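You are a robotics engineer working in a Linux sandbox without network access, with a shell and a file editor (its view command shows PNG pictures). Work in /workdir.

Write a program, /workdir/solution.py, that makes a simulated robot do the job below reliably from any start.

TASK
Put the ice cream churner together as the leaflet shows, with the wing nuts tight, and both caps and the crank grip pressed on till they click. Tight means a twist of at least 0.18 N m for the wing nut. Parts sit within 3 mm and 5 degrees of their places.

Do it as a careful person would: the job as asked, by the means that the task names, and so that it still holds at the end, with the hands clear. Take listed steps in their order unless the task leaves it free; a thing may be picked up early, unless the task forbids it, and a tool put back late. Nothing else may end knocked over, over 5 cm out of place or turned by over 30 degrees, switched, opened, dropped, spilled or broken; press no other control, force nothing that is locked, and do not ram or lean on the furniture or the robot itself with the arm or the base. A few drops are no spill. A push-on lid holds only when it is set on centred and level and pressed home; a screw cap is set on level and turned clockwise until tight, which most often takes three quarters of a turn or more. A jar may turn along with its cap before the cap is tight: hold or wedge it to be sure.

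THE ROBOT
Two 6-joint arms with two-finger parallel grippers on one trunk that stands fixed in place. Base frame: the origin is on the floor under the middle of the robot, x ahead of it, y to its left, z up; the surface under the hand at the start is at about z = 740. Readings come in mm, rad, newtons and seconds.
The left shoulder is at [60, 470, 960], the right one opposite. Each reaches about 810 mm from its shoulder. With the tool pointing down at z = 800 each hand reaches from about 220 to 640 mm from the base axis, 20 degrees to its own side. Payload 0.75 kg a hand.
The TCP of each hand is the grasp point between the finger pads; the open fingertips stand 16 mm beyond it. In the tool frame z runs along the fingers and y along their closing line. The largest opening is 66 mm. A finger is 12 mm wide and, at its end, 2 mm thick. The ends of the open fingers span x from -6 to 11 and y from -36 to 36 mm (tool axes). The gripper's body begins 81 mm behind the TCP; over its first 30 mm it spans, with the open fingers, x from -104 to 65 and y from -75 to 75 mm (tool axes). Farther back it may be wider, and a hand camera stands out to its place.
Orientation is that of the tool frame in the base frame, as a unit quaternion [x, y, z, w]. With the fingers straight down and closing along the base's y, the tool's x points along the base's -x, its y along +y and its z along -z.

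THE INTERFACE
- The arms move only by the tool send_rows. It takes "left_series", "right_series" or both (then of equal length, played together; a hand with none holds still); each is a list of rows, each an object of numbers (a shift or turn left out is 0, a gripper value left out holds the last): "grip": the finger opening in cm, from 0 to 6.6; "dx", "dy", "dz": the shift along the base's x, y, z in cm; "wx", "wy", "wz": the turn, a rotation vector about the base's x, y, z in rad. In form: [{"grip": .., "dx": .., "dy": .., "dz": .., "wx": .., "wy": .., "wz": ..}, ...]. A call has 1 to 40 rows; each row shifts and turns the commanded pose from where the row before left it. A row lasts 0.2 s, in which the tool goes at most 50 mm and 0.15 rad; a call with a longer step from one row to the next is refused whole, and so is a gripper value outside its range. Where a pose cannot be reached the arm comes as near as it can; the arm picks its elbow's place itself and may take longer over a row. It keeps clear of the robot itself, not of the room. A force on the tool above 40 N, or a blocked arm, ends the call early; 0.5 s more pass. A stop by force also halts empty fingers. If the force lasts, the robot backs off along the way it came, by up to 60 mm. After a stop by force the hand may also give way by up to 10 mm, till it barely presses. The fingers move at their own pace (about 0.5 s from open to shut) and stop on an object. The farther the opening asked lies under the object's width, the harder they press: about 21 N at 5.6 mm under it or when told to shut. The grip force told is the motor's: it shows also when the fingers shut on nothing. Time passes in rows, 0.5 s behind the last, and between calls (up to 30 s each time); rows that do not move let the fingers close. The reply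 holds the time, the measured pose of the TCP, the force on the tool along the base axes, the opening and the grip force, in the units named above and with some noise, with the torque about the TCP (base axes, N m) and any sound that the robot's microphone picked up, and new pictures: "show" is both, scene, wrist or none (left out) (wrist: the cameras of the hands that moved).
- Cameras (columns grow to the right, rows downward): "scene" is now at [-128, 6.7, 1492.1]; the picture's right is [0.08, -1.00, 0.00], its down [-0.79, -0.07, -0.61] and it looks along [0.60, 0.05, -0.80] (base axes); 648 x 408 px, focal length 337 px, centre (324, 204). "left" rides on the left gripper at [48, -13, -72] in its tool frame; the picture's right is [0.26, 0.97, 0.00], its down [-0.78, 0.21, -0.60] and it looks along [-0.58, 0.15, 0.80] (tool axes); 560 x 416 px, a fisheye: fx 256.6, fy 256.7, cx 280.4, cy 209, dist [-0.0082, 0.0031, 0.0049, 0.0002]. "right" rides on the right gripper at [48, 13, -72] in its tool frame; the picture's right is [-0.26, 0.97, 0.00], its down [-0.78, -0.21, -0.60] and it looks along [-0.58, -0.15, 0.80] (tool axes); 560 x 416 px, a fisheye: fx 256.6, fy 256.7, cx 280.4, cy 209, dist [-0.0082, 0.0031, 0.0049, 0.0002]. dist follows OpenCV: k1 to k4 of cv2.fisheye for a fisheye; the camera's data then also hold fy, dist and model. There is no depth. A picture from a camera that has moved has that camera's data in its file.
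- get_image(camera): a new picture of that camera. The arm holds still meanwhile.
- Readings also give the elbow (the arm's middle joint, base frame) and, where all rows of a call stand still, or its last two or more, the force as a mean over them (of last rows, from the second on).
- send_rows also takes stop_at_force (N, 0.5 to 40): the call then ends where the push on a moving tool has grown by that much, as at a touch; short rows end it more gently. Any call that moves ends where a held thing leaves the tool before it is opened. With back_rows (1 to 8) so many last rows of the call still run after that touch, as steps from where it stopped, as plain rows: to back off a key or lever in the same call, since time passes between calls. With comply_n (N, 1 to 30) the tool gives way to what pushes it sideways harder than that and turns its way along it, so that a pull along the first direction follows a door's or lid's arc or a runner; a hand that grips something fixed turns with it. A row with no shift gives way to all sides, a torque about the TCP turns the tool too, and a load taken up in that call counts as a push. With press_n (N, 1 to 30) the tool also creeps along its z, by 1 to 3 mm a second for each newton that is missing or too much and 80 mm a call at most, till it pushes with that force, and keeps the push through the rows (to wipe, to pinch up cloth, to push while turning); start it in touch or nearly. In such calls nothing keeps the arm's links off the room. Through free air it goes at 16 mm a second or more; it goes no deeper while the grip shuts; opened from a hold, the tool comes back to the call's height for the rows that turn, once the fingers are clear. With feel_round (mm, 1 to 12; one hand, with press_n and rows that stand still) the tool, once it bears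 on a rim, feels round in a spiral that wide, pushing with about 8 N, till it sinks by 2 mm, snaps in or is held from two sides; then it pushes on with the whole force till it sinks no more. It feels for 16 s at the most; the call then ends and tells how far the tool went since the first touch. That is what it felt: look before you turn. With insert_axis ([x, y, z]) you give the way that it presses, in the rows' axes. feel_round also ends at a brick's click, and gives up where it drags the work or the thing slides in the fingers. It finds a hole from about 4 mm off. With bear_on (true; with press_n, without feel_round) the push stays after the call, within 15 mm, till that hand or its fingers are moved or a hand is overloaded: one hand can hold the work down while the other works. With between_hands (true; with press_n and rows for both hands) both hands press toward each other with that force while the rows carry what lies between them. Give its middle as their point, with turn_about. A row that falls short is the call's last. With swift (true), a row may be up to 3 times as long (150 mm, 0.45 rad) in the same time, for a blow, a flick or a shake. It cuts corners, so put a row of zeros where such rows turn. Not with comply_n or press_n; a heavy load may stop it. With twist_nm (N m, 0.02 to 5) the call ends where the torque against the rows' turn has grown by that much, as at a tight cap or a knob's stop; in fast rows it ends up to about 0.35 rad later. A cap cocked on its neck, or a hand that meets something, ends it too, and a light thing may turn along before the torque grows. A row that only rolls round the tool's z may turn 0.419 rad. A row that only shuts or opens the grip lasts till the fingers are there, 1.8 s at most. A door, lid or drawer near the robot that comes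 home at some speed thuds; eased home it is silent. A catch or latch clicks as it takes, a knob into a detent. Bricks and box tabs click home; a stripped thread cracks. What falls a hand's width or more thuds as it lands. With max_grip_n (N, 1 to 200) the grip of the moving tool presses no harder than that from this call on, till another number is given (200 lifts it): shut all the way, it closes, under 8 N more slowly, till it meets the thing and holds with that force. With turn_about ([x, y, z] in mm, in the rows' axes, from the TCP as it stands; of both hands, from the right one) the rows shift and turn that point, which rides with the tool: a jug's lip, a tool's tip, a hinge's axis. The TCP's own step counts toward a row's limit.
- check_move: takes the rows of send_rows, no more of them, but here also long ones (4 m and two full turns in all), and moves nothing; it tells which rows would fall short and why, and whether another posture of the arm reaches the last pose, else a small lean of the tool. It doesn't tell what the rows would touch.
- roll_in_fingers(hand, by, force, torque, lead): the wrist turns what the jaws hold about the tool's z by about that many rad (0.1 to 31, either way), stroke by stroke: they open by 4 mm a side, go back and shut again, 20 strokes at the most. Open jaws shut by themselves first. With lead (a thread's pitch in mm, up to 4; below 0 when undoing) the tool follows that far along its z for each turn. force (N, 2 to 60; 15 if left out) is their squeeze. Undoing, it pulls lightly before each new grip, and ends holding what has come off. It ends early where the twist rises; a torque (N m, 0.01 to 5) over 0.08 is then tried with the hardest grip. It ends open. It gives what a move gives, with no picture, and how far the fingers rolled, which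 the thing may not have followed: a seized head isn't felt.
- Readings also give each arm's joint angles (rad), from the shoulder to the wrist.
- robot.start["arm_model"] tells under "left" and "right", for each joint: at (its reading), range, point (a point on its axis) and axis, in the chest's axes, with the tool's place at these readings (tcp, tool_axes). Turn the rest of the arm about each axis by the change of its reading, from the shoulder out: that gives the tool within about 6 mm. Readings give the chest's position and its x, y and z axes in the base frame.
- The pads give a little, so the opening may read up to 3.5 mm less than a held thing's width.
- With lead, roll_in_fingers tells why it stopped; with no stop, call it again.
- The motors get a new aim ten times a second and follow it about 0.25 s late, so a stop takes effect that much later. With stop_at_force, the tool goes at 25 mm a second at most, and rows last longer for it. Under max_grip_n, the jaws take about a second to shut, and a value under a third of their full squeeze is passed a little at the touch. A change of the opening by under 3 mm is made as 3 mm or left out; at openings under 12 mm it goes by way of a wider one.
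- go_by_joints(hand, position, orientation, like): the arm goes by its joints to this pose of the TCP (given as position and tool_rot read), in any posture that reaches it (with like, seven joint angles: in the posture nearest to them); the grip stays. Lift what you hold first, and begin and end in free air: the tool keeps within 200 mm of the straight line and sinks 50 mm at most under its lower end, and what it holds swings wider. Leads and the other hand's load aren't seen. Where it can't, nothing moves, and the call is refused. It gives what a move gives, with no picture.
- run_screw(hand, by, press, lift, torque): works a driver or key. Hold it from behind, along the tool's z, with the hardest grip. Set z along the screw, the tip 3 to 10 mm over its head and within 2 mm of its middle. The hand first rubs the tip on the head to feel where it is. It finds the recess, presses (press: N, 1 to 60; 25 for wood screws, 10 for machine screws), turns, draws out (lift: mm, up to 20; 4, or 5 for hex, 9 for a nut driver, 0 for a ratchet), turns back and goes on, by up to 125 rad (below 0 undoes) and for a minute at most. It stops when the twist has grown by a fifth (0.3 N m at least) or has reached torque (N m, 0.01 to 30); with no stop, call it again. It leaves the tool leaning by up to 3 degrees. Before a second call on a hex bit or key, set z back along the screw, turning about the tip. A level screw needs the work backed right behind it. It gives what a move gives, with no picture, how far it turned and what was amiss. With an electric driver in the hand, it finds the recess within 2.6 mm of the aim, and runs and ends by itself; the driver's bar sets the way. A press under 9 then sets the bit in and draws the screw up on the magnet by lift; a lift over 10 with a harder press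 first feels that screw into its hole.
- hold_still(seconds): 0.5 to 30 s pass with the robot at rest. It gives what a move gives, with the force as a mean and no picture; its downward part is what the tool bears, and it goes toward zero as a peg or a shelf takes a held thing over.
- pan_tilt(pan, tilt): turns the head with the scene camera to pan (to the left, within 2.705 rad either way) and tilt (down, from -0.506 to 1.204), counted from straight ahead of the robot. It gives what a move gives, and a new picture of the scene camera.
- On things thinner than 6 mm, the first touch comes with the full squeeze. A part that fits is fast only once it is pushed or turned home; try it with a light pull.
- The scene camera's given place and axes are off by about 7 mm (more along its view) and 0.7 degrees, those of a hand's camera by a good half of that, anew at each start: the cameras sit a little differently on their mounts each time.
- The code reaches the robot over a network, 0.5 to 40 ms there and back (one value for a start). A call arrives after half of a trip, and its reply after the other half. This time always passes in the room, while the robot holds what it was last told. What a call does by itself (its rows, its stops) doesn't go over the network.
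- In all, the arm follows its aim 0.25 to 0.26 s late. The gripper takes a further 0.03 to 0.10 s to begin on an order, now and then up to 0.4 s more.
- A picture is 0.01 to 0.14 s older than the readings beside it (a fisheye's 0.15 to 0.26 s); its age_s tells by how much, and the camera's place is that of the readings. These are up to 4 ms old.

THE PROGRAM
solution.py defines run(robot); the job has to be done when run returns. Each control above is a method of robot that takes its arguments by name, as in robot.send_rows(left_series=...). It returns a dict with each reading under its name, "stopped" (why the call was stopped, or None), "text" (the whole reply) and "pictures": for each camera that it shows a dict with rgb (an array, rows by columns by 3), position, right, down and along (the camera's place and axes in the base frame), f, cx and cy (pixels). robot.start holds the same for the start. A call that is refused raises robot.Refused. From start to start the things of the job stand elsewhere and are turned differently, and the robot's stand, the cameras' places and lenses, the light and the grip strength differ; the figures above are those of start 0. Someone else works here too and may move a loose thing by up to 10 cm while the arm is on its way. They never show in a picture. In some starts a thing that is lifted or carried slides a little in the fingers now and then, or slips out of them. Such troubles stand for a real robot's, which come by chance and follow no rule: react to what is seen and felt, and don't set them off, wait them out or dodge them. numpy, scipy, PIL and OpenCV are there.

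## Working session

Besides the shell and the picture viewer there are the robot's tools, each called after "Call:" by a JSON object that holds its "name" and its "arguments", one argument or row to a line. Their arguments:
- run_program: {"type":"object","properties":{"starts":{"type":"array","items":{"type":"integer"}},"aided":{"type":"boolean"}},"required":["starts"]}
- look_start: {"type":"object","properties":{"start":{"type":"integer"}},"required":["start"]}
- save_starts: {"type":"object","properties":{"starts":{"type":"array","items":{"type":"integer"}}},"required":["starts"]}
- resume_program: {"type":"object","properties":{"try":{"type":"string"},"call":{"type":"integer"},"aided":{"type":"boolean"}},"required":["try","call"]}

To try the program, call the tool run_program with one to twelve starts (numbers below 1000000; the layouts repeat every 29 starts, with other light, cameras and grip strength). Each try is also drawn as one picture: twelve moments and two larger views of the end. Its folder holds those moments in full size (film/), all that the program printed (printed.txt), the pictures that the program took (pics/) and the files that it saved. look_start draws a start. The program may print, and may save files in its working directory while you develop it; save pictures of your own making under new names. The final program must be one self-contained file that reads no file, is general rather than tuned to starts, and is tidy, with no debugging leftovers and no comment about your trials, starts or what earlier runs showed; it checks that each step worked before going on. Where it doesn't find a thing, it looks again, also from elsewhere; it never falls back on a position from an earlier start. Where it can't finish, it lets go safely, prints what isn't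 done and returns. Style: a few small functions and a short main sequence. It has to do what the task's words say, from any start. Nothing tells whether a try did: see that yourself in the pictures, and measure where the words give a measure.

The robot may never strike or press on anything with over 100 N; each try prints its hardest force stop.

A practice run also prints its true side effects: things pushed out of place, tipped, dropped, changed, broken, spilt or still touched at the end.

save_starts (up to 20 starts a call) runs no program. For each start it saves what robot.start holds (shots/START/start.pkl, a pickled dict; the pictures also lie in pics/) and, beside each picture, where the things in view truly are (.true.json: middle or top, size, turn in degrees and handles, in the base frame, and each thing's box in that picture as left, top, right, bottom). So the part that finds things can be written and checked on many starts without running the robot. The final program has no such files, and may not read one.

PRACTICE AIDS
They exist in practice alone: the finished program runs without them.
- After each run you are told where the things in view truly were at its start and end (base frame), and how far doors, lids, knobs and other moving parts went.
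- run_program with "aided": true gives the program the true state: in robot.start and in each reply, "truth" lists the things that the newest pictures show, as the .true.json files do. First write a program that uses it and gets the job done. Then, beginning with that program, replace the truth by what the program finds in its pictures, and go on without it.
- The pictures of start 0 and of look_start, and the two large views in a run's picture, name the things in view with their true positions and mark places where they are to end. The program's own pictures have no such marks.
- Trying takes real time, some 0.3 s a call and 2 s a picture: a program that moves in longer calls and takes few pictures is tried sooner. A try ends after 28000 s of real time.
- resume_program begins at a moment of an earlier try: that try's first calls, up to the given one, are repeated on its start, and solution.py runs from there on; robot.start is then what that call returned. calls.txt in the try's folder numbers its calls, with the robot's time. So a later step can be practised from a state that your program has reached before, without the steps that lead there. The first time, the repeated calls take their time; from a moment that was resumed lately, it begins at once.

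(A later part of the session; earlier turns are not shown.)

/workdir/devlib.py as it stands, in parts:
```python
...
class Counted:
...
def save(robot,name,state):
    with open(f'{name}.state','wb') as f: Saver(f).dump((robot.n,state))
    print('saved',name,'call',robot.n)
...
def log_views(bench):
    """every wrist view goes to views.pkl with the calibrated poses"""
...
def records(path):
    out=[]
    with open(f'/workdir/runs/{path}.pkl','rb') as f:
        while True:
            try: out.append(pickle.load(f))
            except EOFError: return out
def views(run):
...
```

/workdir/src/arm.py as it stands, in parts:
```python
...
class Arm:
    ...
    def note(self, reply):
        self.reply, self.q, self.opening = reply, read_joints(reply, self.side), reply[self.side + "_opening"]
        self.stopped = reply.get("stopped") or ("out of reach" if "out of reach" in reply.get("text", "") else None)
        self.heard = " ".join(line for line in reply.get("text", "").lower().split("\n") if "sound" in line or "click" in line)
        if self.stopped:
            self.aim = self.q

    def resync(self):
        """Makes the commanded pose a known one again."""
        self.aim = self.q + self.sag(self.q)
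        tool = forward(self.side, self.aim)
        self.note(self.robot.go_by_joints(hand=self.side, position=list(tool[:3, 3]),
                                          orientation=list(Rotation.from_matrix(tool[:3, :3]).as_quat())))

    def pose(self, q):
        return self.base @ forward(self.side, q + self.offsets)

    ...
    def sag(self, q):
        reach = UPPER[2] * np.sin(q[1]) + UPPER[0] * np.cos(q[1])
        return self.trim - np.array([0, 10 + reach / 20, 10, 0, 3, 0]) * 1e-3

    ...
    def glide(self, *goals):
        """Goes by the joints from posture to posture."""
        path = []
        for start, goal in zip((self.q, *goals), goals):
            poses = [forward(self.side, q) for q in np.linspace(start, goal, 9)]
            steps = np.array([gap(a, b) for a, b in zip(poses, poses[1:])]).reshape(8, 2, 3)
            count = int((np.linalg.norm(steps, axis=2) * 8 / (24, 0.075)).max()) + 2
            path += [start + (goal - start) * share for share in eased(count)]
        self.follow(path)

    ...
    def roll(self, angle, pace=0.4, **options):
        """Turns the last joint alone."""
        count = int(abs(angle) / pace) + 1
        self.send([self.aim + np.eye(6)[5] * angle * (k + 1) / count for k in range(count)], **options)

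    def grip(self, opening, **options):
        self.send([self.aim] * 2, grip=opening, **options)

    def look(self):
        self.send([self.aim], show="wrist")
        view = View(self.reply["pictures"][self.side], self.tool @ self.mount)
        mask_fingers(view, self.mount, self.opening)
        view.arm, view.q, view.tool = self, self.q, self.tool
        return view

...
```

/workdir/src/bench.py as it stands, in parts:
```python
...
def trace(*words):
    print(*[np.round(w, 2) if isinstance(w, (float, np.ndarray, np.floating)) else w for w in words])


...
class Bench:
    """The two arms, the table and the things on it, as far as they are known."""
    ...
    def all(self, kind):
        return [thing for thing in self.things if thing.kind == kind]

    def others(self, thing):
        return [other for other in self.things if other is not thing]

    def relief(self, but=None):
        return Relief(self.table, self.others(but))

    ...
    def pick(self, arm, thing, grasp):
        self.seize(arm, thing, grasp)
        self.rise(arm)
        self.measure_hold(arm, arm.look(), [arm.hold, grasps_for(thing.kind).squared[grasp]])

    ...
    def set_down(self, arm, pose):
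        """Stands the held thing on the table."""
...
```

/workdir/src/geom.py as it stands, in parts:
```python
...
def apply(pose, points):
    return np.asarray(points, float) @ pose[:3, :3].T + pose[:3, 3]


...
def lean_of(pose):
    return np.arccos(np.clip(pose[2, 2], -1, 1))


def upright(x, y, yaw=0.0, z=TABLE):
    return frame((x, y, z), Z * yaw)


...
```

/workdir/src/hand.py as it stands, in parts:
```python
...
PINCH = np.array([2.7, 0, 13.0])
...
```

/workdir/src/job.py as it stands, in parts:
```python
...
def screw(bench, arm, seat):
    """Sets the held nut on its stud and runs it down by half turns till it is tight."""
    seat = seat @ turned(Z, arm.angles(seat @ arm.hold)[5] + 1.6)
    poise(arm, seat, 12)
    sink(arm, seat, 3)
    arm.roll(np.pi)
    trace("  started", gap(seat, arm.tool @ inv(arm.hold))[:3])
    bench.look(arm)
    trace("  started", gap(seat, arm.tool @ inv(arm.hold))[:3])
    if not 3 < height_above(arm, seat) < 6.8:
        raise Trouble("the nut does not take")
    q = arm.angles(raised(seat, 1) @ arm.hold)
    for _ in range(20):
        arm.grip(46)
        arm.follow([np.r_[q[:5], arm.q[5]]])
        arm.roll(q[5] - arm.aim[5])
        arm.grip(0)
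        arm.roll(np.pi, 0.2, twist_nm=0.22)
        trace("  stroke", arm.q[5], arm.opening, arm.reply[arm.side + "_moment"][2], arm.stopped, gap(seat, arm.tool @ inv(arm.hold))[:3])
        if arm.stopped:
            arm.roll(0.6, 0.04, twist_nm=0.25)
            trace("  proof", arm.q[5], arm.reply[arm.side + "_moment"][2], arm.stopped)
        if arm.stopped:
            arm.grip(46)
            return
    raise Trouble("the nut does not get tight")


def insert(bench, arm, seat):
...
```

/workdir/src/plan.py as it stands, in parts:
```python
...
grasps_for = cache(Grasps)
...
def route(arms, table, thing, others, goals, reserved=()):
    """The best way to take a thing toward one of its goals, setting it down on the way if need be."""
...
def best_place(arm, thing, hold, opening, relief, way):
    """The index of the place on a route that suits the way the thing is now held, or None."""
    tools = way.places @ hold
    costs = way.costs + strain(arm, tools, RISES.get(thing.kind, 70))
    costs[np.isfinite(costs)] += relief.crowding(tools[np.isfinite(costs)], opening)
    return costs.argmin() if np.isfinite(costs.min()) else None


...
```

```bash
cd /workdir; grep -v votes runs/029_start5/printed.txt | head -130
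```

```text
carry nut right 6.5 [287.43 -88.61 746.13]
  see nut 0.82 [-0.22  0.03  0.8   0.71 -0.13  0.37]
  shut 30.6 34 [-0.06 -0.28  0.32] None
  hold 0.79 [ 3.92  0.31  3.07  6.24 16.37 -8.14]
  hold 0.69 [ 0.11  0.03  0.01 -0.33 -0.61  0.75]
  see nut 0.49 [ 2.09  0.08  0.91 -0.14  3.39  5.13]
carry nut right 6.52 [ 496.59 -472.9   747.33]
  see nut 0.65 [-0.7  -0.69 -0.61 -0.13  5.76 -3.57]
  shut 30.6 34 [1.   0.4  1.08] None
  hold 0.73 [ -2.85   1.52   1.43 -10.12  -0.77  -8.85]
  hold 0.78 [-0.32  0.25  0.08  0.31  0.12 -0.01]
  see nut 0.63 [ 1.15  1.26 -0.03 -4.74  3.63  2.07]
carry nut right 6.64 [ 262.75 -359.2   746.65]
  see nut 0.87 [ 0.42  0.09 -0.08 -0.18 -0.18  0.42]
  shut 12.6 34 [0.91 0.91 0.53] None
  hold 0.58 [ 5.16 -0.91  0.21  1.09 -1.44 13.66]
  hold 0.44 [-0.13 -0.23 -0.36  0.68 -0.68  1.1 ]
  see nut 0.75 [ 7.97 -7.35 -0.91 -1.74 -0.37  0.32]
carry nut right 6.6 [ 444.67 -424.67  746.67]
  see nut 0.48 [ 0.12 -0.33  0.   -1.48  2.42 -3.8 ]
  shut 32.3 34 [ 0.1   0.36 -0.58] None
  hold 0.7 [-1.05 -0.09 -0.43 -5.62  4.22  3.33]
  hold 0.79 [-0.04 -0.02  0.14 -0.38 -0.02  0.1 ]
  see nut 0.74 [-2.62  0.28  0.51 -0.35  0.05  1.82]
carry nut right 0.34 [ 393.4  -429.94  750.51]
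  see nut 0.64 [ 0.02 -0.59  0.2   0.13  0.2  -0.19]
  shut 12.2 14 [-0.02  0.23 -0.12] None
  hold 0.75 [ 0.61  0.   -0.92  0.03 -0.48 -0.  ]
  hold 0.73 [ 0.42  0.24  0.69  0.42 -0.14 -0.08]
  hold 0.67 [-0.28 -0.18 -0.44 -0.38  0.37  0.16]
  hold 0.69 [-0.02  0.04  0.05  0.12 -0.07 -0.07]
  churner 0.59 [-0.17 -0.69  0.35 -0.01  0.01 -0.06]
  see bridge 0.75 [ 0.1   0.14  0.54  0.63  0.4  -0.13]
  over 12 [ 0.19 -0.35 -0.1 ] None
  sink 3 [-0.31 -0.07  5.62] None [0.1, 3.7, 5.0]
  started [0.5  0.09 5.32]
  hold 0.65 [-0.05  0.07 -0.17  0.04  1.09  0.75]
  started [0.45 0.17 5.15]
  stroke 1.54 12.6 0.12 None [-0.28 -0.42  3.09]
  stroke 1.54 12.6 0.15 None [ 0.68 -0.88  2.64]
  stroke 1.54 12.6 0.11 None [-0.39 -0.24  2.12]
  stroke 1.54 12.6 0.14 None [ 0.36 -1.04  2.04]
  stroke 1.54 12.6 0.11 None [ 1.1  -1.63  1.5 ]
  stroke 1.54 12.2 0.13 None [ 0.19 -1.09  1.73]
  stroke 1.55 12.2 0.16 None [ 1.96 -1.28  1.36]
  stroke 1.55 12.2 0.12 None [ 1.22 -1.61  0.78]
  stroke 1.55 12.2 0.1 None [ 1.52 -1.77  1.24]
  stroke 1.55 11.6 0.1 None [ 1.24 -1.64  2.33]
  stroke 1.55 11.9 0.14 None [ 1.95 -1.91  0.5 ]
  stroke -0.83 12.2 -0.14 stopped in row 5 (right hand): the torque grew by the amount asked; the commanded pose is now the measured one [-0.6  -0.77  0.63]
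  proof -0.76 -0.02 stopped in row 4 (right hand): the torque grew by the amount asked; the commanded pose is now the measured one
  churner 0.51 [ 0.1   0.24  0.11  0.   -0.    1.35]
  see nut 0.47 [-0.22 -0.18  0.18 -1.18 -2.7   2.99]
saved nut0 call 446
carry nut right 18.35 [ 483.13 -292.07  746.84]
  see nut 0.63 [-0.91 -0.42  0.03 -0.17 -0.27 -2.37]
  shut 0.0 34 [1.18 1.79 5.42] None
  hold 0.51 [ 0.47  3.08  0.02  2.9  -1.89  0.63]
  hold 0.19 [-0.33  0.44  0.66  0.84  0.28  0.4 ]
  see nut 0.04 [-0.13  0.3  -0.09  0.17  0.23 -1.41]
carry nut right 7.7 [ 554.04 -313.55  750.  ]
  see nut 0.04 [-0.19  0.26 -0.03  0.02 -0.06 -0.96]
TROUBLE the nut is not where it was
carry nut right 7.7 [ 554.04 -313.55  750.  ]
  see nut 0.04 [-0.82  0.94 -0.02  0.1   0.13  0.32]
TROUBLE the nut is not where it was
carry nut right 7.7 [ 554.04 -313.55  750.  ]
  see nut 0.04 [-1.05  0.4  -0.03  0.08  0.08 -0.42]
TROUBLE the nut is not where it was
carry nut right 7.7 [ 554.04 -313.55  750.  ]
  see nut 0.04 [ 1.2  -0.47  0.06 -0.09  0.22  1.33]
TROUBLE the nut is not where it was
saved nut1 call 483
carry small gear left 0.63 [518.36  50.09 750.  ]
  see small gear 0.71 [-0.05  0.19  0.66 -0.01 -0.03  0.26]
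TROUBLE the small gear lies otherwise than thought
carry small gear left 0.62 [518.31  50.29 750.66]
  see small gear 0.8 [-0.21  0.03  0.32 -0.01 -0.01  0.24]
  shut 17.3 19 [-0.06 -0.66  0.44] None
  hold 0.71 [-0.67 -0.51 -0.13  0.11  0.6  -0.3 ]
  hold 0.68 [-0.01  0.05 -0.09  0.02  0.17  0.19]
  hold 0.69 [-0.04 -0.03  0.01  0.06  0.04 -0.19]
  hold 0.69 [-0.09  0.05  0.14  0.18 -0.16  0.23]
  churner 0.4 [ 0.41  0.24  0.28 -0.03  0.02 -0.39]
  see bridge 0.54 [ 1.57  0.12 -0.07 -3.3  -1.07 -0.23]
  over 34 [ 0.14  0.07 -0.79] None
  sink 24 [-0.77  0.26 22.94] None [0.1, -0.1, -0.5]
  hold 0.7 [ 0.03  0.   -0.04  0.03  0.02 -0.02]
  sink 11 [-1.17  0.16 12.  ] None [-1.3, 2.0, 0.1]
  sink -0.5 [-1.17 -0.93  0.66] None [-0.2, 2.7, -0.3]
  hold 0.69 [ 0.1  -0.08  0.02  0.08 -0.29 -0.38]
  churner 0.49 [-0.41 -0.2   0.05 -0.01 -0.01  0.07]
  see small gear 0.76 [-0.48 -1.11  0.75 -0.01 -0.03 -0.39]
saved small2 call 515
carry large gear right 0.33 [ 342.6  -234.68  754.  ]
  see large gear 0.71 [0.06 0.29 0.5  0.   0.01 0.11]
TROUBLE the large gear lies otherwise than thought
carry large gear right 0.33 [ 342.67 -234.39  754.5 ]
  see large gear 0.76 [ 0.25 -0.38  0.13 -0.02  0.01 -0.11]
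  shut 19.7 21 [ 1.5  -1.39  4.46] None
  hold 0.82 [ 0.9  -2.36 -0.28  0.21 -0.08 -1.84]
TROUBLE out of reach
Traceback (most recent call last):
  File "solution.py", line 8, in run
    fit_part(bench,kind); save(robot,kind.split()[0]+str(i),bench)
    ~~~~~~~~^^^^^^^^^^^^
  File "/workdir/src/job.py", line 186, in fit_part
    carry(bench, [t for t in bench.all(kind) if not t.seated], seats(bench, kind))
    ~~~~~^^^^^^^^^^^^^^^^^^^^^^^^^^^^^^^^^^^^^^^^^^^^^^^^^^^^^^^^^^^^^^^^^^^^^^^^^
  File "/workdir/src/job.py", line 163, in carry
    insert(bench, way.arm, goals[place])
    ~~~~~~^^^^^^^^^^^^^^^^^^^^^^^^^^^^^^
  File "/workdir/src/job.py", line 125, in insert
    thing, seat = arm.held, sight(bench, arm, seat)
                            ~~~~~^^^^^^^^^^^^^^^^^^
  File "/workdir/src/job.py", line 45, in sight
    bench.travel(arm, q)
    ~~~~~~~~~~~~^^^^^^^^
  File "/workdir/src/bench.py", line 58, in travel
    raise Trouble(arm.stopped)
bench.Trouble: out of reach
```

View /workdir/runs/029_start5/film.png

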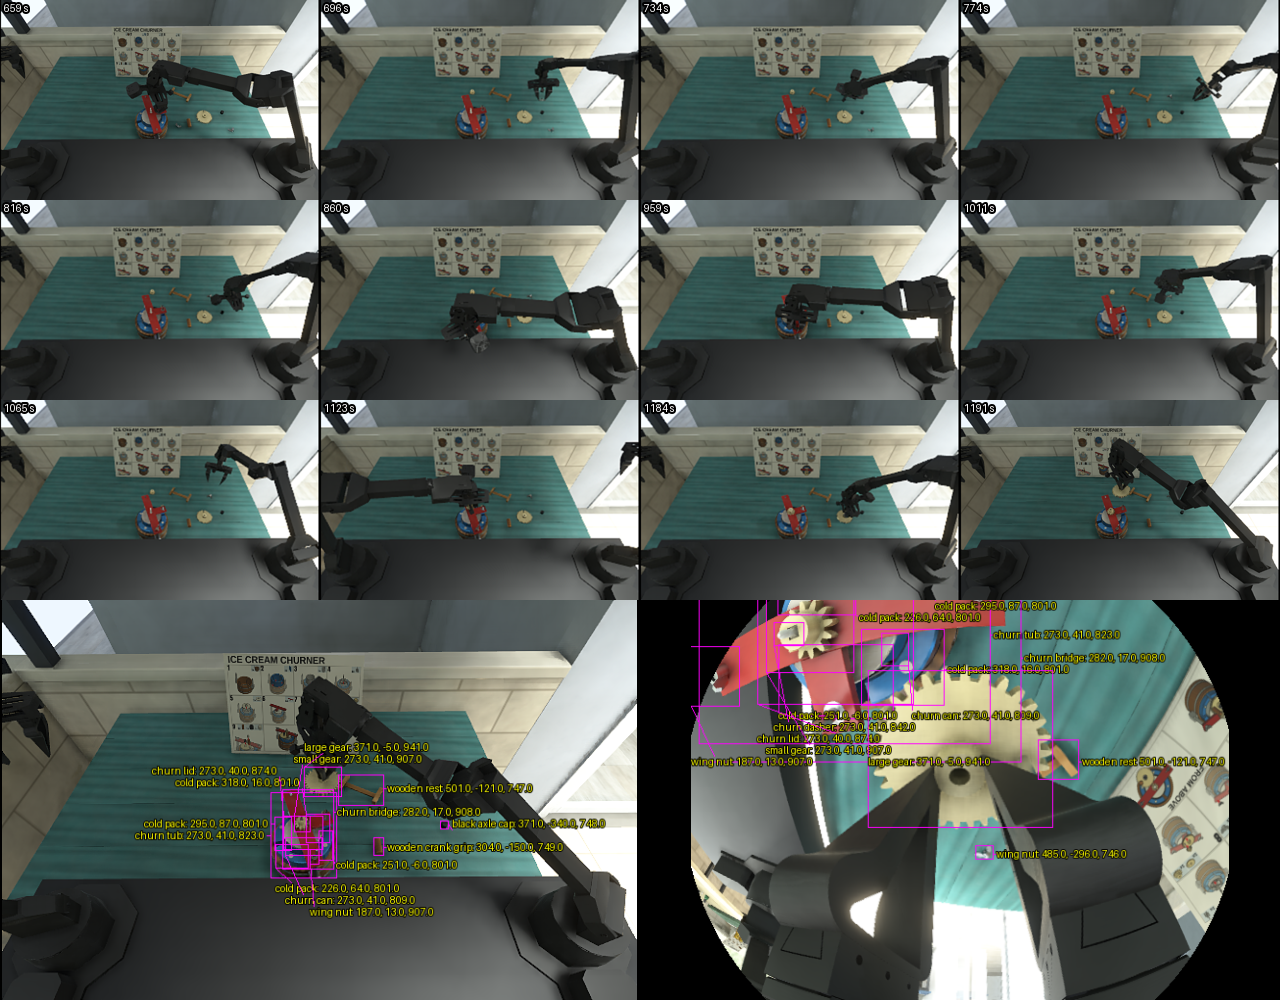

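```bash
cd /workdir; python3 v.py 029_start5 nut; SIZE=390 PAD=40 RAW=1 python3 v.py 029_start5 nut $(python3 -c "
from devlib import *
print(*list(views('029_start5'))[:12])"); cat > q.py <<'E'
from devlib import *
from job import *
R=records('029_start5/sends')
for r in R:
    if 436<r['n']<462 or r['n']>526: print(r['n'],r['side'],len(r['aims']),((r['aims'][-1]-r['q'])*1e3).round(),(r['trim']*1e3).round(),r['q'],r['stopped'])
print(R[-1]['text'])
E
python3 q.py
```

```text
[(281, None), (290, 'nut'), (293, 'nut'), (300, None), (303, None), (309, 'nut'), (311, 'nut'), (318, None), (321, None), (330, 'nut'), (332, 'nut'), (339, None), (343, None), (349, 'nut'), (351, 'nut'), (358, None), (361, None), (368, 'nut'), (371, 'nut'), (373, 'nut'), (375, 'nut'), (381, 'nut'), (446, None), (449, None), (458, 'nut'), (460, 'nut'), (470, None), (474, None), (477, None), (480, None), (483, None), (487, None), (490, None), (497, 'small gear'), (499, 'small gear'), (501, 'small gear'), (503, 'small gear'), (507, 'small gear'), (511, 'small gear'), (515, None), (520, None), (524, None), (533, 'large gear')]
437 right 2 [  0. -18. -14.  10.   4. -11.] [-2.  2. -0.  2.  5. -2.] [ 1.34  0.57  1.24 -0.06  1.33  1.56] None
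438 right 3 [ -0. -17. -13.   4.   0. -14.] [-2.  2. -0.  2.  5. -2.] [ 1.34  0.57  1.24 -0.06  1.34  1.57] None
439 right 8 [ -0. -18. -15.  -7.   3. -19.] [-2.  2. -0.  2.  5. -2.] [ 1.34  0.57  1.24 -0.05  1.33 -1.58] None
440 right 2 [  0. -17. -15.  -8.   0.  -9.] [-2.  2. -0.  2.  5. -2.] [ 1.34  0.57  1.24 -0.05  1.34 -1.59] None
441 right 16 [   1.  -17.  -14.   -5.    9. 2370.] [-2.  2. -0.  2.  5. -2.] [ 1.34  0.57  1.24 -0.05  1.33 -0.83] stopped in row 5 (right hand): the torque grew by the amount asked; the commanded pose is now the measured one
442 right 16 [ -1.   0.  -0.   5.   0. 538.] [-2.  2. -0.  2.  5. -2.] [ 1.34  0.56  1.24 -0.05  1.33 -0.76] stopped in row 4 (right hand): the torque grew by the amount asked; the commanded pose is now the measured one
443 right 2 [-0.  0. -0.  2. -0.  4.] [-2.  2. -0.  2.  5. -2.] [ 1.34  0.56  1.24 -0.06  1.33 -0.77] None
444 right 5 [-3. -6. -5.  0.  3.  7.] [-2.  2. -0.  2.  5. -2.] [ 1.34  0.54  1.18 -0.05  1.4  -0.78] None
445 right 2 [-3. -6. -5.  0.  3.  7.] [-2.  2. -0.  2.  5. -2.] [ 1.34  0.54  1.18 -0.05  1.4  -0.78] None
446 right 1 [-3. -6. -4.  0.  3.  7.] [-2.  2. -0.  2.  5. -2.] [ 1.34  0.54  1.18 -0.05  1.4  -0.78] None
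447 right 2 [-2. -5. -5. -0.  4.  7.] [-2.  2. -0.  2.  5. -2.] [ 1.34  0.53  1.18 -0.05  1.4  -0.78] None
448 right 31 [  6.  16.  -7. -36.  -3.  50.] [-2.  2. -0.  2.  5. -2.] [ 0.66  0.58  1.72 -0.76  0.92 -1.4 ] None
449 right 1 [  6.  16.  -7. -36.  -3.  49.] [-2.  2. -0.  2.  5. -2.] [ 0.66  0.58  1.72 -0.76  0.92 -1.4 ] None
450 right 2 [  5.  16.  -8. -41.  -3.  48.] [-2.  2. -0.  2.  5. -2.] [ 0.67  0.58  1.72 -0.75  0.92 -1.4 ] None
451 right 6 [  3.  18. -13. -33.   3.  42.] [-2.  2. -0.  2.  5. -2.] [ 0.67  0.64  1.71 -0.78  0.91 -1.32] None
452 right 8 [ -0.  30.  -6. -36.   8.  43.] [-2.  2. -0.  2.  5. -2.] [ 0.67  0.67  1.7  -0.79  0.88 -1.31] None
453 right 8 [ -2.  27.  -9. -32.   3.  35.] [ 1.  9. -2. -5.  9.  5.] [ 0.67  0.68  1.7  -0.8   0.89 -1.29] None
454 right 8 [ -1.  28.  -4. -39.   5.  41.] [  2.  17.  -4. -13.   8.  13.] [ 0.67  0.69  1.7  -0.8   0.89 -1.29] None
455 right 8 [  1.  28.  -5. -38.   8.  43.] [  3.  24.  -3. -20.   9.  20.] [ 0.67  0.7   1.7  -0.81  0.88 -1.28] None
456 right 2 [ -5.  30.  -7. -33.   7.  43.] [  4.  32.  -3. -28.  10.  28.] [ 0.68  0.69  1.7  -0.81  0.89 -1.28] None
457 right 5 [  4.  13. -14. -35.  12.  48.] [  4.  32.  -3. -28.  10.  28.] [ 0.68  0.63  1.71 -0.78  0.92 -1.35] None
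458 right 1 [  4.  13. -14. -35.  12.  48.] [  4.  32.  -3. -28.  10.  28.] [ 0.68  0.63  1.71 -0.78  0.92 -1.35] None
459 right 40 [  1.  15. -34. -29.   5.  21.] [  4.  32.  -3. -28.  10.  28.] [ 0.02  0.69  1.8   1.3   0.78 -2.19] None
460 right 1 [  1.  15. -34. -29.   5.  21.] [  4.  32.  -3. -28.  10.  28.] [ 0.02  0.69  1.8   1.3   0.78 -2.19] None
461 right 4 [  2.  12. -31. -25.   1.  19.] [  4.  32.  -3. -28.  10.  28.] [ 0.02  0.72  1.79  1.33  0.76 -2.23] None
527 right 8 [-18.  16.  30.   2. -71.  -6.] [ -5.  33. -20. -37.  10.  34.] [ 0.71  0.45  2.   -0.1   0.71  2.18] None
528 right 8 [-16.  13.  27.  11. -67. -15.] [ -9.  28. -12. -29.   2.  26.] [ 0.71  0.45  2.01 -0.11  0.69  2.18] None
529 right 8 [-13.  11.  27.   6. -66. -10.] [-11.  25.  -5. -22.  -5.  19.] [ 0.7   0.44  2.02 -0.09  0.69  2.17] None
530 right 8 [-16.  14.  24.   9. -67. -16.] [ -9.  22.   3. -14. -13.  11.] [ 0.71  0.44  2.03 -0.09  0.68  2.17] None
531 right 2 [-16.  12.  25.   8. -70. -14.] [-10.  22.  10.  -7. -20.   4.] [ 0.71  0.44  2.03 -0.09  0.68  2.17] None
532 right 5 [-10.  -7.  24.   4. -69.  -3.] [-10.  22.  10.  -7. -20.   4.] [ 0.71  0.39  2.   -0.1   0.8   2.17] None
533 right 1 [-10.  -7.  24.   4. -69.  -3.] [-10.  22.  10.  -7. -20.   4.] [ 0.71  0.39  2.   -0.1   0.8   2.17] None
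534 right 20 [  17. -128.  198.    8. -129.   18.] [-10.  22.  10.  -7. -20.   4.] [ 1.02  1.02  0.25 -0.1   1.92  2.09] out of reach
t: 1191.0
left_position: [316.2, 539.8, 1080.7]
left_tool_rot: [-0.192, 0.98, -0.042, 0.017]
left_wrist_force: [-0.2, -1.2, 0.4]
left_moment: [0.02, 0.0, 0.06]
left_opening: 66.0
left_grip_force: 0.1
left_joint angles: [-0.333, -0.323, 0.0, 1.84, 0.089, 1.602, 0.058]
left_elbow: [23.0, 457.0, 1262.9]
right_position: [371.2, -0.2, 956.3]
right_tool_rot: [0.525, 0.85, -0.025, 0.045]
right_wrist_force: [-3.1, -4.4, -0.6]
right_moment: [0.09, -0.14, -0.07]
right_opening: 19.7
right_grip_force: 31.7
right_joint angles: [1.018, 1.023, 0.0, 0.246, -0.096, 1.922, 2.093]
right_elbow: [210.9, -226.0, 1066.1]
right hand out of reach, approached as far as the arm can: row 16 (row 16: the arm is stretched; short by 9.0 mm and 0.017 rad)
right joints allow a turn about the tool's z of: [0.873, -5.061]
chest position: [-0.2, 0.2, 960.1]
chest axes: [[1.0, 0.0, 0.0], [0.0, 1.0, 0.0], [0.0, 0.0, 1.0]]
head pan, tilt: [0.002, 0.902]
```

View /workdir/tmp/a.png

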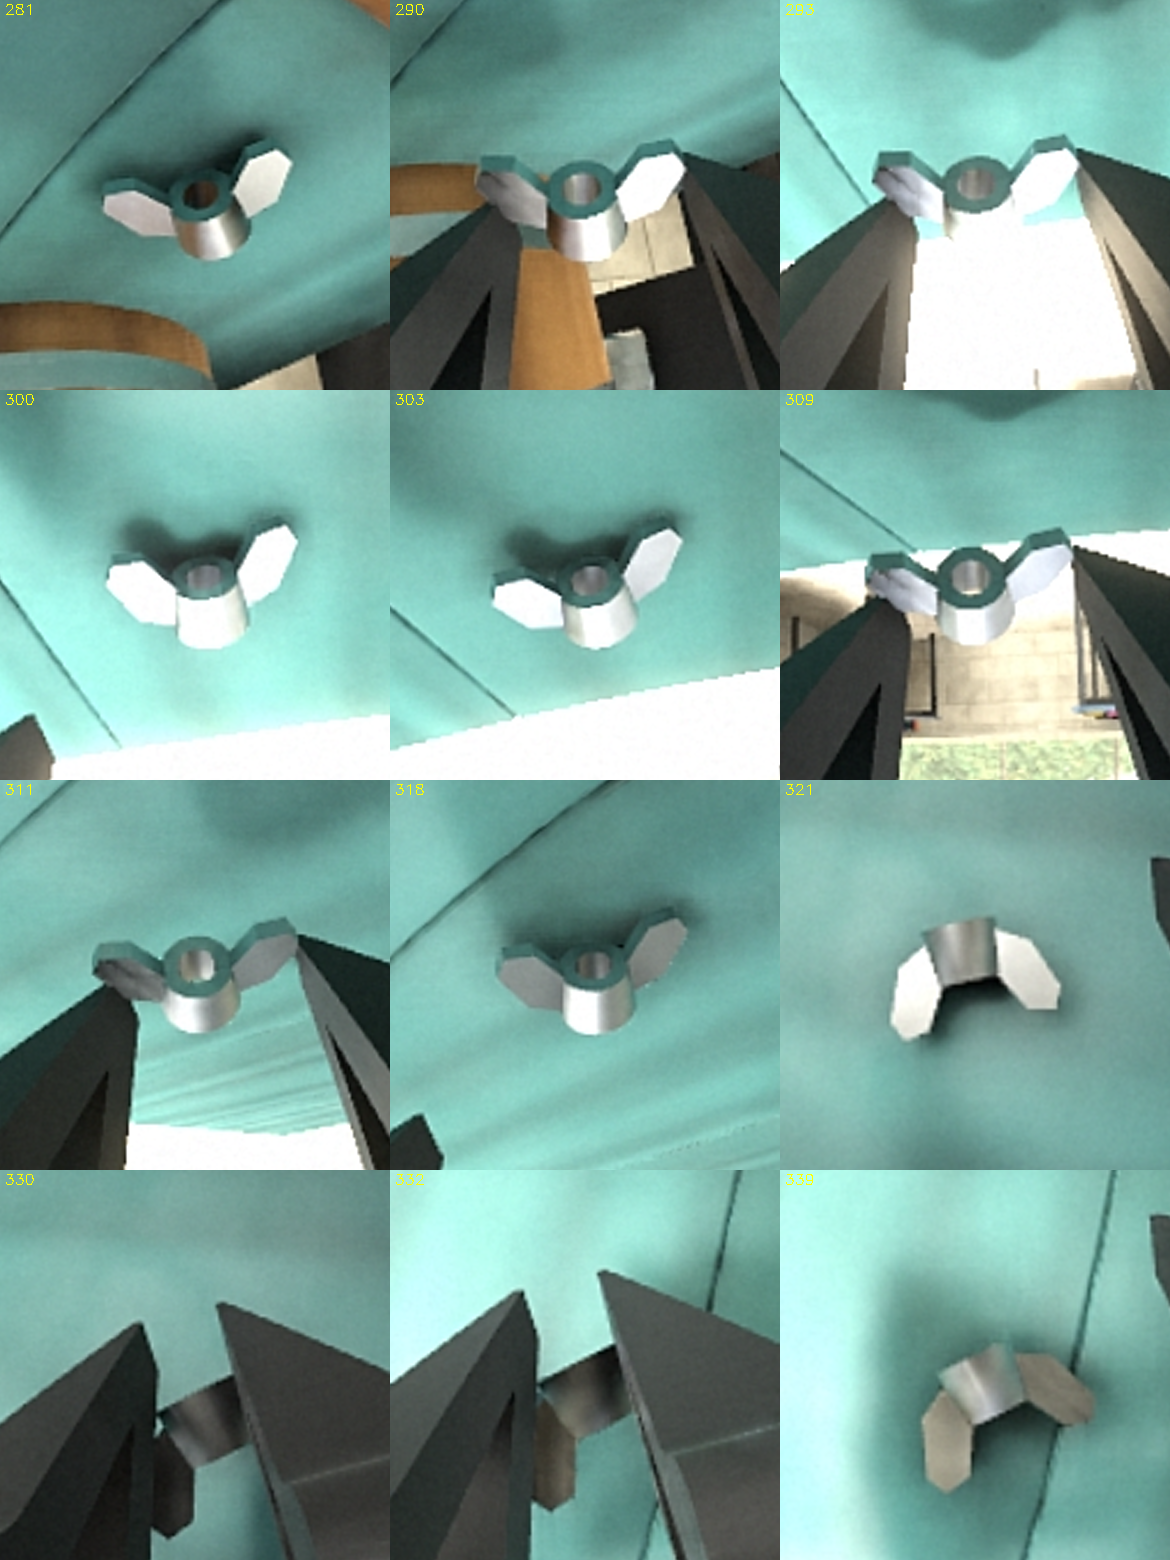

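```bash
cd /workdir; python3 - <<'E'
p='src/arm.py'; s=open(p).read()
s=s.replace('''        if self.stopped:
            self.aim = self.q

''','''        if self.stopped:
            self.aim, self.synced = self.q, False

''')
s=s.replace('''        self.aim = self.q + self.sag(self.q)
        tool''','''        self.aim, self.synced = self.q + self.sag(self.q), True
        tool''')
s=s.replace('''        path = []
        for start, goal in zip((self.q''','''        if not self.synced:
            self.resync()
        path = []
        for start, goal in zip((self.q''')
s=s.replace('''    def look(self):''','''    def shut(self, force=200):
        self.grip(0, max_grip_n=force)

    def look(self):''')
open(p,'w').write(s)
p='src/bench.py'; s=open(p).read()
s=s.replace('''        arm.grip(0)
        trace("  shut", arm.opening,''','''        arm.shut(6 if thing.kind == "nut" and grasps.final[grasp] else 200)
        trace("  shut", arm.reply[arm.side + "_grip_force"], arm.opening,''')
open(p,'w').write(s)
p='src/job.py'; s=open(p).read()
s=s.replace("arm.roll(0.6, 0.04, twist_nm=0.25)","arm.roll(0.6, 0.04, twist_nm=0.3)")
open(p,'w').write(s)
E
cat > solution.py <<'E'
import sys; sys.path.insert(0,'/workdir')
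from devlib import *
from job import *
def run(robot):
    robot=Counted(robot); bench=Bench(robot); log_views(bench); save(robot,'s',bench)
    tub=bench.all('tub')[0]
    goals=np.array([upright(350,y,a,900) for y in (-150,150) for a in np.arange(12)*0.52])
    for thing in bench.all('nut')+bench.all('grip'):
      for k in range(3):
        way=route(bench.arms,bench.table,thing,bench.others(thing),goals); g=grasps_for(thing.kind); arm=way.arm
        trace('carry',thing.kind,arm.side,way.cost,thing.middle,'lean',lean_of(thing.pose),'rock',thing.pose[2,0],'pinch',apply(g.squared[way.grasp],PINCH),g.widths[way.grasp],'tool',(thing.pose@g.poses[way.grasp])[2,:3])
        try:
            bench.pick(arm,thing,way.grasp)
            place=best_place(arm,thing,arm.hold,arm.opening+11,bench.relief(thing),way)
            if place is None or place<len(goals): print('NO PLACE',place); return
            trace('  place',way.places[place][:3,3],'lean',lean_of(way.places[place]),'tool',(way.places[place]@arm.hold)[2,:3])
            bench.set_down(arm,way.places[place])
        except Trouble as t: print('TROUBLE',t)
        if lean_of(thing.pose)<0.7: break
E
```

```text
(no output)
```

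Call:
{"name": "run_program", "arguments": {
  "starts": [0,1,2,3]
}}

```text
start 0: the program ran to its end; ended at 302 s after 101 calls; force stops 0; side effects: ch grip is still touched; picture: runs/030_start0/film.png
truly, at the start (base frame, mm): churn tub middle [432.0, 101.0, 823.0], turned -90.0 degrees; cold pack middle [655.0, 193.0, 789.0], turned 162.0 degrees; cold pack middle [770.0, 472.0, 789.0], turned -169.0 degrees; cold pack middle [491.0, 572.0, 789.0], turned -153.0 degrees; cold pack middle [588.0, 169.0, 789.0], turned 170.0 degrees; churn can middle [502.0, 346.0, 797.0], turned -82.0 degrees; churn dasher middle [350.0, 462.0, 826.0], turned 91.0 degrees; churn lid middle [366.0, 297.0, 753.0], turned 64.0 degrees; churn bridge middle [554.0, -147.0, 759.0], turned 25.0 degrees; small gear middle [396.0, -352.0, 750.0], turned -146.0 degrees; large gear middle [589.0, 26.0, 754.0], turned -114.0 degrees; wing nut middle [320.0, -70.0, 746.0], turned 26.0 degrees; wing nut middle [382.0, -83.0, 746.0], turned 90.0 degrees; white shaft cap middle [269.0, -311.0, 748.0], turned 175.0 degrees; black axle cap middle [537.0, -74.0, 748.0], turned -143.0 degrees; wooden crank grip middle [429.0, -286.0, 749.0], turned 154.0 degrees
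truly, at the end (base frame, mm): churn tub middle [432.0, 101.0, 823.0], turned -90.0 degrees; cold pack middle [655.0, 193.0, 789.0], turned 162.0 degrees; cold pack middle [770.0, 472.0, 789.0], turned -169.0 degrees; cold pack middle [491.0, 572.0, 789.0], turned -153.0 degrees; cold pack middle [588.0, 169.0, 789.0], turned 170.0 degrees; churn can middle [502.0, 346.0, 797.0], turned -82.0 degrees; churn dasher middle [350.0, 462.0, 826.0], turned 91.0 degrees; churn lid middle [366.0, 297.0, 753.0], turned 64.0 degrees; churn bridge middle [554.0, -147.0, 759.0], turned 25.0 degrees; small gear middle [396.0, -352.0, 750.0], turned -146.0 degrees; large gear middle [589.0, 26.0, 754.0], turned -114.0 degrees; wing nut middle [319.0, -75.0, 746.0], turned 27.0 degrees; wing nut middle [382.0, -81.0, 746.0], turned 10.0 degrees; white shaft cap middle [269.0, -311.0, 748.0], turned 175.0 degrees; black axle cap middle [537.0, -74.0, 748.0], turned -143.0 degrees; wooden crank grip middle [429.0, -286.0, 773.0], turned 63.0 degrees
   votes [30.  3.  0.] -12.0 23
   votes [26. 16. 15.] 15.0 2
   votes [162. 133.] 162.0 0
saved s call 39
carry nut right 6.3 [320.05 -74.3  745.81] lean 1.65 rock 0.03 pinch [0.  2.7 9. ] 34 tool [-0.64 -0.03 -0.77]
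  see nut 0.68 [-0.46  1.49  2.23  1.85  2.1  -0.43]
  shut 4.7 29.6 34 [0.15 0.18 0.84] None
  hold 0.04 [ 0.25 -0.4   0.15  0.51 -0.33  0.48]
  place [ 414.73 -450.67  742.  ] lean 0.25 tool [ 0.66 -0.   -0.75]
  hold 0.03 [-0.11 -0.51 -0.34  0.89 -0.32  1.21]
  see nut 0.03 [-0.28 -0.09  0.01 -0.13  0.12 -1.01]
carry nut right 19.44 [381.59 -87.28 746.  ] lean 1.69 rock -0.03 pinch [0.  2.7 9. ] 34 tool [ 0.05  0.03 -1.  ]
  see nut 0.63 [-0.3   0.22  1.13  0.39 -0.08  1.02]
  shut 5.5 18.8 34 [ 0.07 -1.11  0.78] None
  hold 0.1 [-1.82  0.09  1.19  0.35  1.44  3.82]
  place [ 479.45 -391.08  747.23] lean 1.69 tool [ 0.07  0.04 -1.  ]
  hold 0.06 [ 0.74  0.22  1.34 -3.36 -0.65  3.48]
  see nut 0.02 [-0.21  0.39  0.02  0.02 -0.07  0.53]
carry nut right 6.48 [ 473.89 -398.25  744.37] lean 1.69 rock -0.03 pinch [-0.   2.7  9. ] 34 tool [ 0.6  -0.03 -0.8 ]
  see nut 0.02 [ 0.03 -0.2  -0.02  0.01 -0.   -1.15]
TROUBLE the nut is not where it was
carry nut right 6.48 [ 473.89 -398.25  744.37] lean 1.69 rock -0.03 pinch [-0.   2.7  9. ] 34 tool [ 0.6  -0.03 -0.8 ]
  see nut 0.02 [-0.93 -1.21  0.    0.01 -0.01  0.39]
TROUBLE the nut is not where it was
carry grip right 1.69 [ 426.44 -290.58  749.5 ] lean 1.57 rock 0.0 pinch [-0.  0. 26.] 19 tool [ 0.5   0.   -0.87]
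  see grip 0.74 [ 0.38  0.32 -0.2   0.    0.   -0.33]
   votes [117.  96.] 117.0 0
  shut 20.9 18.1 19 [ 0.16 -0.63 -0.25] None
  hold 0.83 [-0.59 -0.91  0.08 -3.22  0.68 -0.85]
   votes [106.  56.] 106.0 0
NO PLACE 7

start 1: the program ran to its end; ended at 261 s after 94 calls; force stops 0; side effects: ch grip is still touched; picture: runs/030_start1/film.png
truly, at the start (base frame, mm): churn tub middle [531.0, 101.0, 823.0], turned -5.0 degrees; cold pack middle [629.0, 233.0, 789.0], turned 81.0 degrees; cold pack middle [463.0, 249.0, 789.0], turned 58.0 degrees; cold pack middle [637.0, 294.0, 789.0], turned 98.0 degrees; cold pack middle [345.0, 186.0, 789.0], turned -178.0 degrees; churn can middle [612.0, 392.0, 797.0], turned 139.0 degrees; churn dasher middle [474.0, 413.0, 826.0], turned 74.0 degrees; churn lid middle [302.0, 370.0, 753.0], turned -112.0 degrees; churn bridge middle [594.0, -124.0, 773.0], turned 108.0 degrees; small gear middle [344.0, -239.0, 750.0], turned 169.0 degrees; large gear middle [345.0, 63.0, 754.0], turned -105.0 degrees; wing nut middle [402.0, -294.0, 746.0], turned 2.0 degrees; wing nut middle [448.0, -370.0, 746.0], turned 165.0 degrees; white shaft cap middle [263.0, -312.0, 748.0], turned -72.0 degrees; black axle cap middle [312.0, -323.0, 748.0], turned 47.0 degrees; wooden crank grip middle [474.0, -62.0, 749.0], turned -174.0 degrees
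truly, at the end (base frame, mm): churn tub middle [531.0, 101.0, 823.0], turned -5.0 degrees; cold pack middle [629.0, 233.0, 789.0], turned 81.0 degrees; cold pack middle [463.0, 249.0, 789.0], turned 58.0 degrees; cold pack middle [637.0, 294.0, 789.0], turned 98.0 degrees; cold pack middle [345.0, 186.0, 789.0], turned -178.0 degrees; churn can middle [612.0, 392.0, 797.0], turned 139.0 degrees; churn dasher middle [474.0, 413.0, 826.0], turned 74.0 degrees; churn lid middle [302.0, 370.0, 753.0], turned -112.0 degrees; churn bridge middle [594.0, -124.0, 773.0], turned 108.0 degrees; small gear middle [344.0, -239.0, 750.0], turned 169.0 degrees; large gear middle [345.0, 63.0, 754.0], turned -105.0 degrees; wing nut middle [405.0, -302.0, 746.0], turned 65.0 degrees; wing nut middle [417.0, -453.0, 750.0], turned 167.0 degrees; white shaft cap middle [263.0, -312.0, 748.0], turned -72.0 degrees; black axle cap middle [312.0, -323.0, 748.0], turned 47.0 degrees; wooden crank grip middle [473.0, -64.0, 770.0], turned 71.0 degrees
   votes [ 36.  -4. -10.] -27.0 10
   votes [25. 13. 13.] 13.0 1
   votes [140. 132.] 132.0 1
saved s call 39
carry nut right 6.51 [ 445.96 -369.98  746.12] lean 1.73 rock -0.02 pinch [0.  2.7 9. ] 34 tool [-0.7   0.02 -0.72]
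  see nut 0.69 [-0.35 -0.64  0.89  1.02  0.76  0.49]
  shut 5.2 33.1 34 [-0.02  1.02  0.34] None
  hold 0.72 [-1.32 -0.84 -0.75  0.67 -2.65  0.74]
  place [ 414.73 -450.67  742.  ] lean 0.25 tool [ 0.64 -0.01 -0.77]
  hold 0.6 [ 0.39 -0.14  1.26  0.85 -1.07 -0.38]
  see nut 0.5 [-0.7  -0.66  0.7   0.93 -0.06 -0.47]
carry nut right 19.6 [ 399.61 -293.15  745.79] lean 1.66 rock 0.18 pinch [0.  2.7 9. ] 34 tool [ 0.17 -0.18 -0.97]
  see nut 0.71 [-0.17  0.36  1.43  0.97 -0.28  0.15]
  shut 7.0 18.0 34 [-0.25 -0.03  1.15] None
  hold 0.19 [ 0.91  0.31  1.62  7.35  0.48 -1.45]
  place [ 429.71 -322.48  746.69] lean 1.66 tool [ 0.3  -0.18 -0.94]
  hold 0.16 [-0.26  0.52  2.64 -0.05  3.11  1.02]
  see nut 0.04 [-0.14 -0.03 -0.07 -0.    0.02 -0.12]
carry nut right 19.46 [ 435.19 -313.47  745.77] lean 1.66 rock 0.18 pinch [0.  2.7 9. ] 34 tool [-0.   -0.18 -0.98]
  see nut 0.03 [ 0.32  0.05 -0.   -0.    0.02  0.39]
TROUBLE the nut is not where it was
carry nut right 19.46 [ 435.19 -313.47  745.77] lean 1.66 rock 0.18 pinch [0.  2.7 9. ] 34 tool [-0.   -0.18 -0.98]
  see nut 0.03 [ 0.14  2.06 -0.1   0.01  0.05  2.02]
TROUBLE the nut is not where it was
carry grip right 1.95 [472.65 -62.05 749.5 ] lean 1.57 rock 0.0 pinch [ 0.  0. 26.] 19 tool [-0.64 -0.   -0.77]
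  see grip 0.68 [ 0.74  0.64  0.6   0.   -0.04  0.46]
   votes [150.  42.] 150.0 0
  shut 28.5 18.0 19 [ 0.67 -0.82 -0.3 ] None
  hold 0.63 [ 0.75 -1.34 -0.38 -0.03  0.05 -0.43]
   votes [96. 60.] 96.0 0
NO PLACE 9

start 2: the program ran to its end; ended at 267 s after 96 calls; force stops 0; side effects: ch grip is still touched; picture: runs/030_start2/film.png
truly, at the start (base frame, mm): churn tub middle [547.0, 116.0, 823.0], turned 19.0 degrees; cold pack middle [562.0, 582.0, 789.0], turned 172.0 degrees; cold pack middle [611.0, 423.0, 789.0], turned -52.0 degrees; cold pack middle [542.0, 318.0, 789.0], turned 104.0 degrees; cold pack middle [698.0, 319.0, 789.0], turned -98.0 degrees; churn can middle [455.0, 523.0, 797.0], turned 147.0 degrees; churn dasher middle [340.0, 195.0, 826.0], turned 167.0 degrees; churn lid middle [366.0, 335.0, 753.0], turned -100.0 degrees; churn bridge middle [592.0, -180.0, 773.0], turned 84.0 degrees; small gear middle [322.0, -21.0, 750.0], turned 109.0 degrees; large gear middle [472.0, -283.0, 754.0], turned -176.0 degrees; wing nut middle [365.0, -402.0, 746.0], turned 56.0 degrees; wing nut middle [355.0, -155.0, 746.0], turned -162.0 degrees; white shaft cap middle [299.0, -337.0, 748.0], turned -116.0 degrees; black axle cap middle [340.0, 92.0, 748.0], turned -74.0 degrees; wooden crank grip middle [441.0, -150.0, 749.0], turned 93.0 degrees
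truly, at the end (base frame, mm): churn tub middle [547.0, 116.0, 823.0], turned 19.0 degrees; cold pack middle [562.0, 582.0, 789.0], turned 172.0 degrees; cold pack middle [611.0, 423.0, 789.0], turned -52.0 degrees; cold pack middle [542.0, 318.0, 789.0], turned 104.0 degrees; cold pack middle [698.0, 319.0, 789.0], turned -98.0 degrees; churn can middle [455.0, 523.0, 797.0], turned 147.0 degrees; churn dasher middle [340.0, 195.0, 826.0], turned 167.0 degrees; churn lid middle [366.0, 335.0, 753.0], turned -100.0 degrees; churn bridge middle [592.0, -180.0, 773.0], turned 84.0 degrees; small gear middle [322.0, -21.0, 750.0], turned 109.0 degrees; large gear middle [472.0, -283.0, 754.0], turned -176.0 degrees; wing nut middle [365.0, -405.0, 746.0], turned 57.0 degrees; wing nut middle [352.0, -151.0, 746.0], turned -150.0 degrees; white shaft cap middle [299.0, -337.0, 748.0], turned -116.0 degrees; black axle cap middle [340.0, 92.0, 748.0], turned -74.0 degrees; wooden crank grip middle [438.0, -152.0, 770.0], turned 7.0 degrees
   votes [30. -1. -2.] -15.0 18
   votes [36. 29. 26.] 29.0 2
   votes [243. 218.] 243.0 0
saved s call 39
carry nut right 6.47 [ 362.23 -152.72  746.56] lean 1.69 rock 0.01 pinch [0.  2.7 9. ] 34 tool [-0.67 -0.01 -0.75]
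  see nut 0.78 [-0.77  0.14  0.91 -0.07 -0.24 -0.09]
  shut 5.3 26.7 34 [0.29 0.18 0.24] None
  hold 0.08 [-0.04  1.03  0.48 -1.82  1.75  0.01]
  place [ 441.74 -463.52  742.  ] lean 0.25 tool [ 0.66  0.01 -0.75]
  hold 0.08 [ 0.   -0.94 -0.19 -0.69 -2.39 -1.2 ]
  see nut 0.07 [-2.48  0.92  0.18 -0.07 -0.1   1.92]
carry nut right 6.38 [ 372.35 -400.03  745.71] lean 1.65 rock -0.02 pinch [0.  2.7 9. ] 34 tool [ 0.63 -0.02 -0.77]
  see nut 0.8 [ 0.3  -0.41  0.55  1.22  1.56  0.56]
  shut 4.1 29.7 34 [ 0.25 -0.31  0.07] None
  hold 0.11 [ 0.12  0.33  1.22 -1.23  0.92 -3.32]
  place [ 352.16 -128.15  742.  ] lean 0.25 tool [-0.65 -0.05 -0.76]
  hold 0.15 [-0.03 -1.62 -1.98  2.63 -0.96  0.19]
  see nut 0.11 [-2.    1.56  0.06  0.08  0.28  1.92]
carry grip right 1.86 [ 447.98 -147.62  749.5 ] lean 1.57 rock 0.0 pinch [ 0.  0. 26.] 19 tool [ 0.49 -0.17 -0.85]
  see grip 0.82 [-0.77  0.51 -0.69  0.    0.01 -0.14]
   votes [142.  79.] 142.0 0
  shut 24.8 17.7 19 [-0.91 -0.07  0.12] None
  hold 0.83 [-1.64 -0.41  0.43 -0.56  2.77  0.41]
   votes [129.  56.] 129.0 0
NO PLACE 3

start 3: the program ran to its end; ended at 250 s after 88 calls; force stops 0; side effects: ch grip is still touched; picture: runs/030_start3/film.png
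truly, at the start (base frame, mm): churn tub middle [445.0, -30.0, 823.0], turned -89.0 degrees; cold pack middle [595.0, 269.0, 789.0], turned -143.0 degrees; cold pack middle [570.0, 487.0, 789.0], turned 95.0 degrees; cold pack middle [248.0, 373.0, 789.0], turned 20.0 degrees; cold pack middle [262.0, 29.0, 789.0], turned -119.0 degrees; churn can middle [466.0, 315.0, 797.0], turned -102.0 degrees; churn dasher middle [602.0, -60.0, 826.0], turned 44.0 degrees; churn lid middle [299.0, 240.0, 753.0], turned -140.0 degrees; churn bridge middle [537.0, -271.0, 768.0], turned 104.0 degrees; small gear middle [265.0, -372.0, 750.0], turned 60.0 degrees; large gear middle [375.0, -345.0, 754.0], turned 110.0 degrees; wing nut middle [350.0, -167.0, 746.0], turned 12.0 degrees; wing nut middle [313.0, -255.0, 746.0], turned 50.0 degrees; white shaft cap middle [298.0, -201.0, 748.0], turned 88.0 degrees; black axle cap middle [249.0, -190.0, 748.0], turned -158.0 degrees; wooden crank grip middle [304.0, -114.0, 749.0], turned -51.0 degrees
truly, at the end (base frame, mm): churn tub middle [445.0, -30.0, 823.0], turned -89.0 degrees; cold pack middle [595.0, 269.0, 789.0], turned -143.0 degrees; cold pack middle [570.0, 487.0, 789.0], turned 95.0 degrees; cold pack middle [248.0, 373.0, 789.0], turned 20.0 degrees; cold pack middle [262.0, 29.0, 789.0], turned -119.0 degrees; churn can middle [466.0, 315.0, 797.0], turned -102.0 degrees; churn dasher middle [602.0, -60.0, 826.0], turned 44.0 degrees; churn lid middle [299.0, 240.0, 753.0], turned -140.0 degrees; churn bridge middle [537.0, -271.0, 768.0], turned 104.0 degrees; small gear middle [265.0, -372.0, 750.0], turned 60.0 degrees; large gear middle [375.0, -345.0, 754.0], turned 110.0 degrees; wing nut middle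 [405.0, -455.0, 750.0], turned 166.0 degrees; wing nut middle [391.0, -530.0, 750.0], turned -25.0 degrees; white shaft cap middle [298.0, -201.0, 748.0], turned 88.0 degrees; black axle cap middle [249.0, -190.0, 748.0], turned -158.0 degrees; wooden crank grip middle [303.0, -116.0, 773.0], turned 40.0 degrees
   votes [31. -2. -6.] -9.0 25
   votes [13.  8.  8.] 8.0 2
   votes [211. 176.] 211.0 0
saved s call 39
carry nut right 6.32 [ 354.51 -163.66  745.55] lean 1.67 rock 0.01 pinch [0.  2.7 9. ] 34 tool [-0.65 -0.01 -0.76]
  see nut 0.59 [ 0.08  1.34  2.03  1.5   0.72 -0.34]
  shut 8.2 33.0 34 [ 0.65 -0.5   0.57] None
  hold 0.74 [-0.14  0.65  0.09  1.04  0.05 -1.39]
  place [ 414.73 -450.67  742.  ] lean 0.25 tool [ 0.67  0.02 -0.75]
  hold 0.69 [-0.46  1.    0.31  4.46  1.26 -0.74]
  see nut 0.49 [-2.02 -0.33  0.31  1.02 -0.54  0.35]
carry nut right 6.85 [ 318.2  -252.18  745.23] lean 1.69 rock 0.0 pinch [0.  2.7 9. ] 34 tool [ 0.53  0.   -0.85]
  see nut 0.79 [ 0.46  0.05  1.18  0.29 -0.02  0.02]
  shut 6.8 32.5 34 [-0.21  0.87 -0.23] None
  hold 0.72 [ 0.23 -0.13 -1.21  2.42  3.05 -3.02]
  place [ 396.06 -529.85  742.  ] lean 0.25 tool [-0.81 -0.05 -0.58]
  hold 0.67 [ 0.26  0.03  0.2   0.03 -0.26 -1.78]
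  see nut 0.61 [ 1.09 -0.63  0.78 -0.81  0.39 -0.04]
carry grip right 1.66 [ 308.49 -111.17  749.5 ] lean 1.57 rock 0.0 pinch [-0.  0. 26.] 19 tool [ 0.49  0.17 -0.85]
  see grip 0.77 [ 0.26  0.67 -0.7  -0.    0.    0.06]
   votes [126.  75.] 126.0 0
  shut 33.0 17.5 19 [ 0.34 -0.91  0.66] None
  hold 0.81 [-1.11 -0.91  0.1  -0.27  2.81  0.09]
   votes [132.  69.] 132.0 0
NO PLACE 6
```

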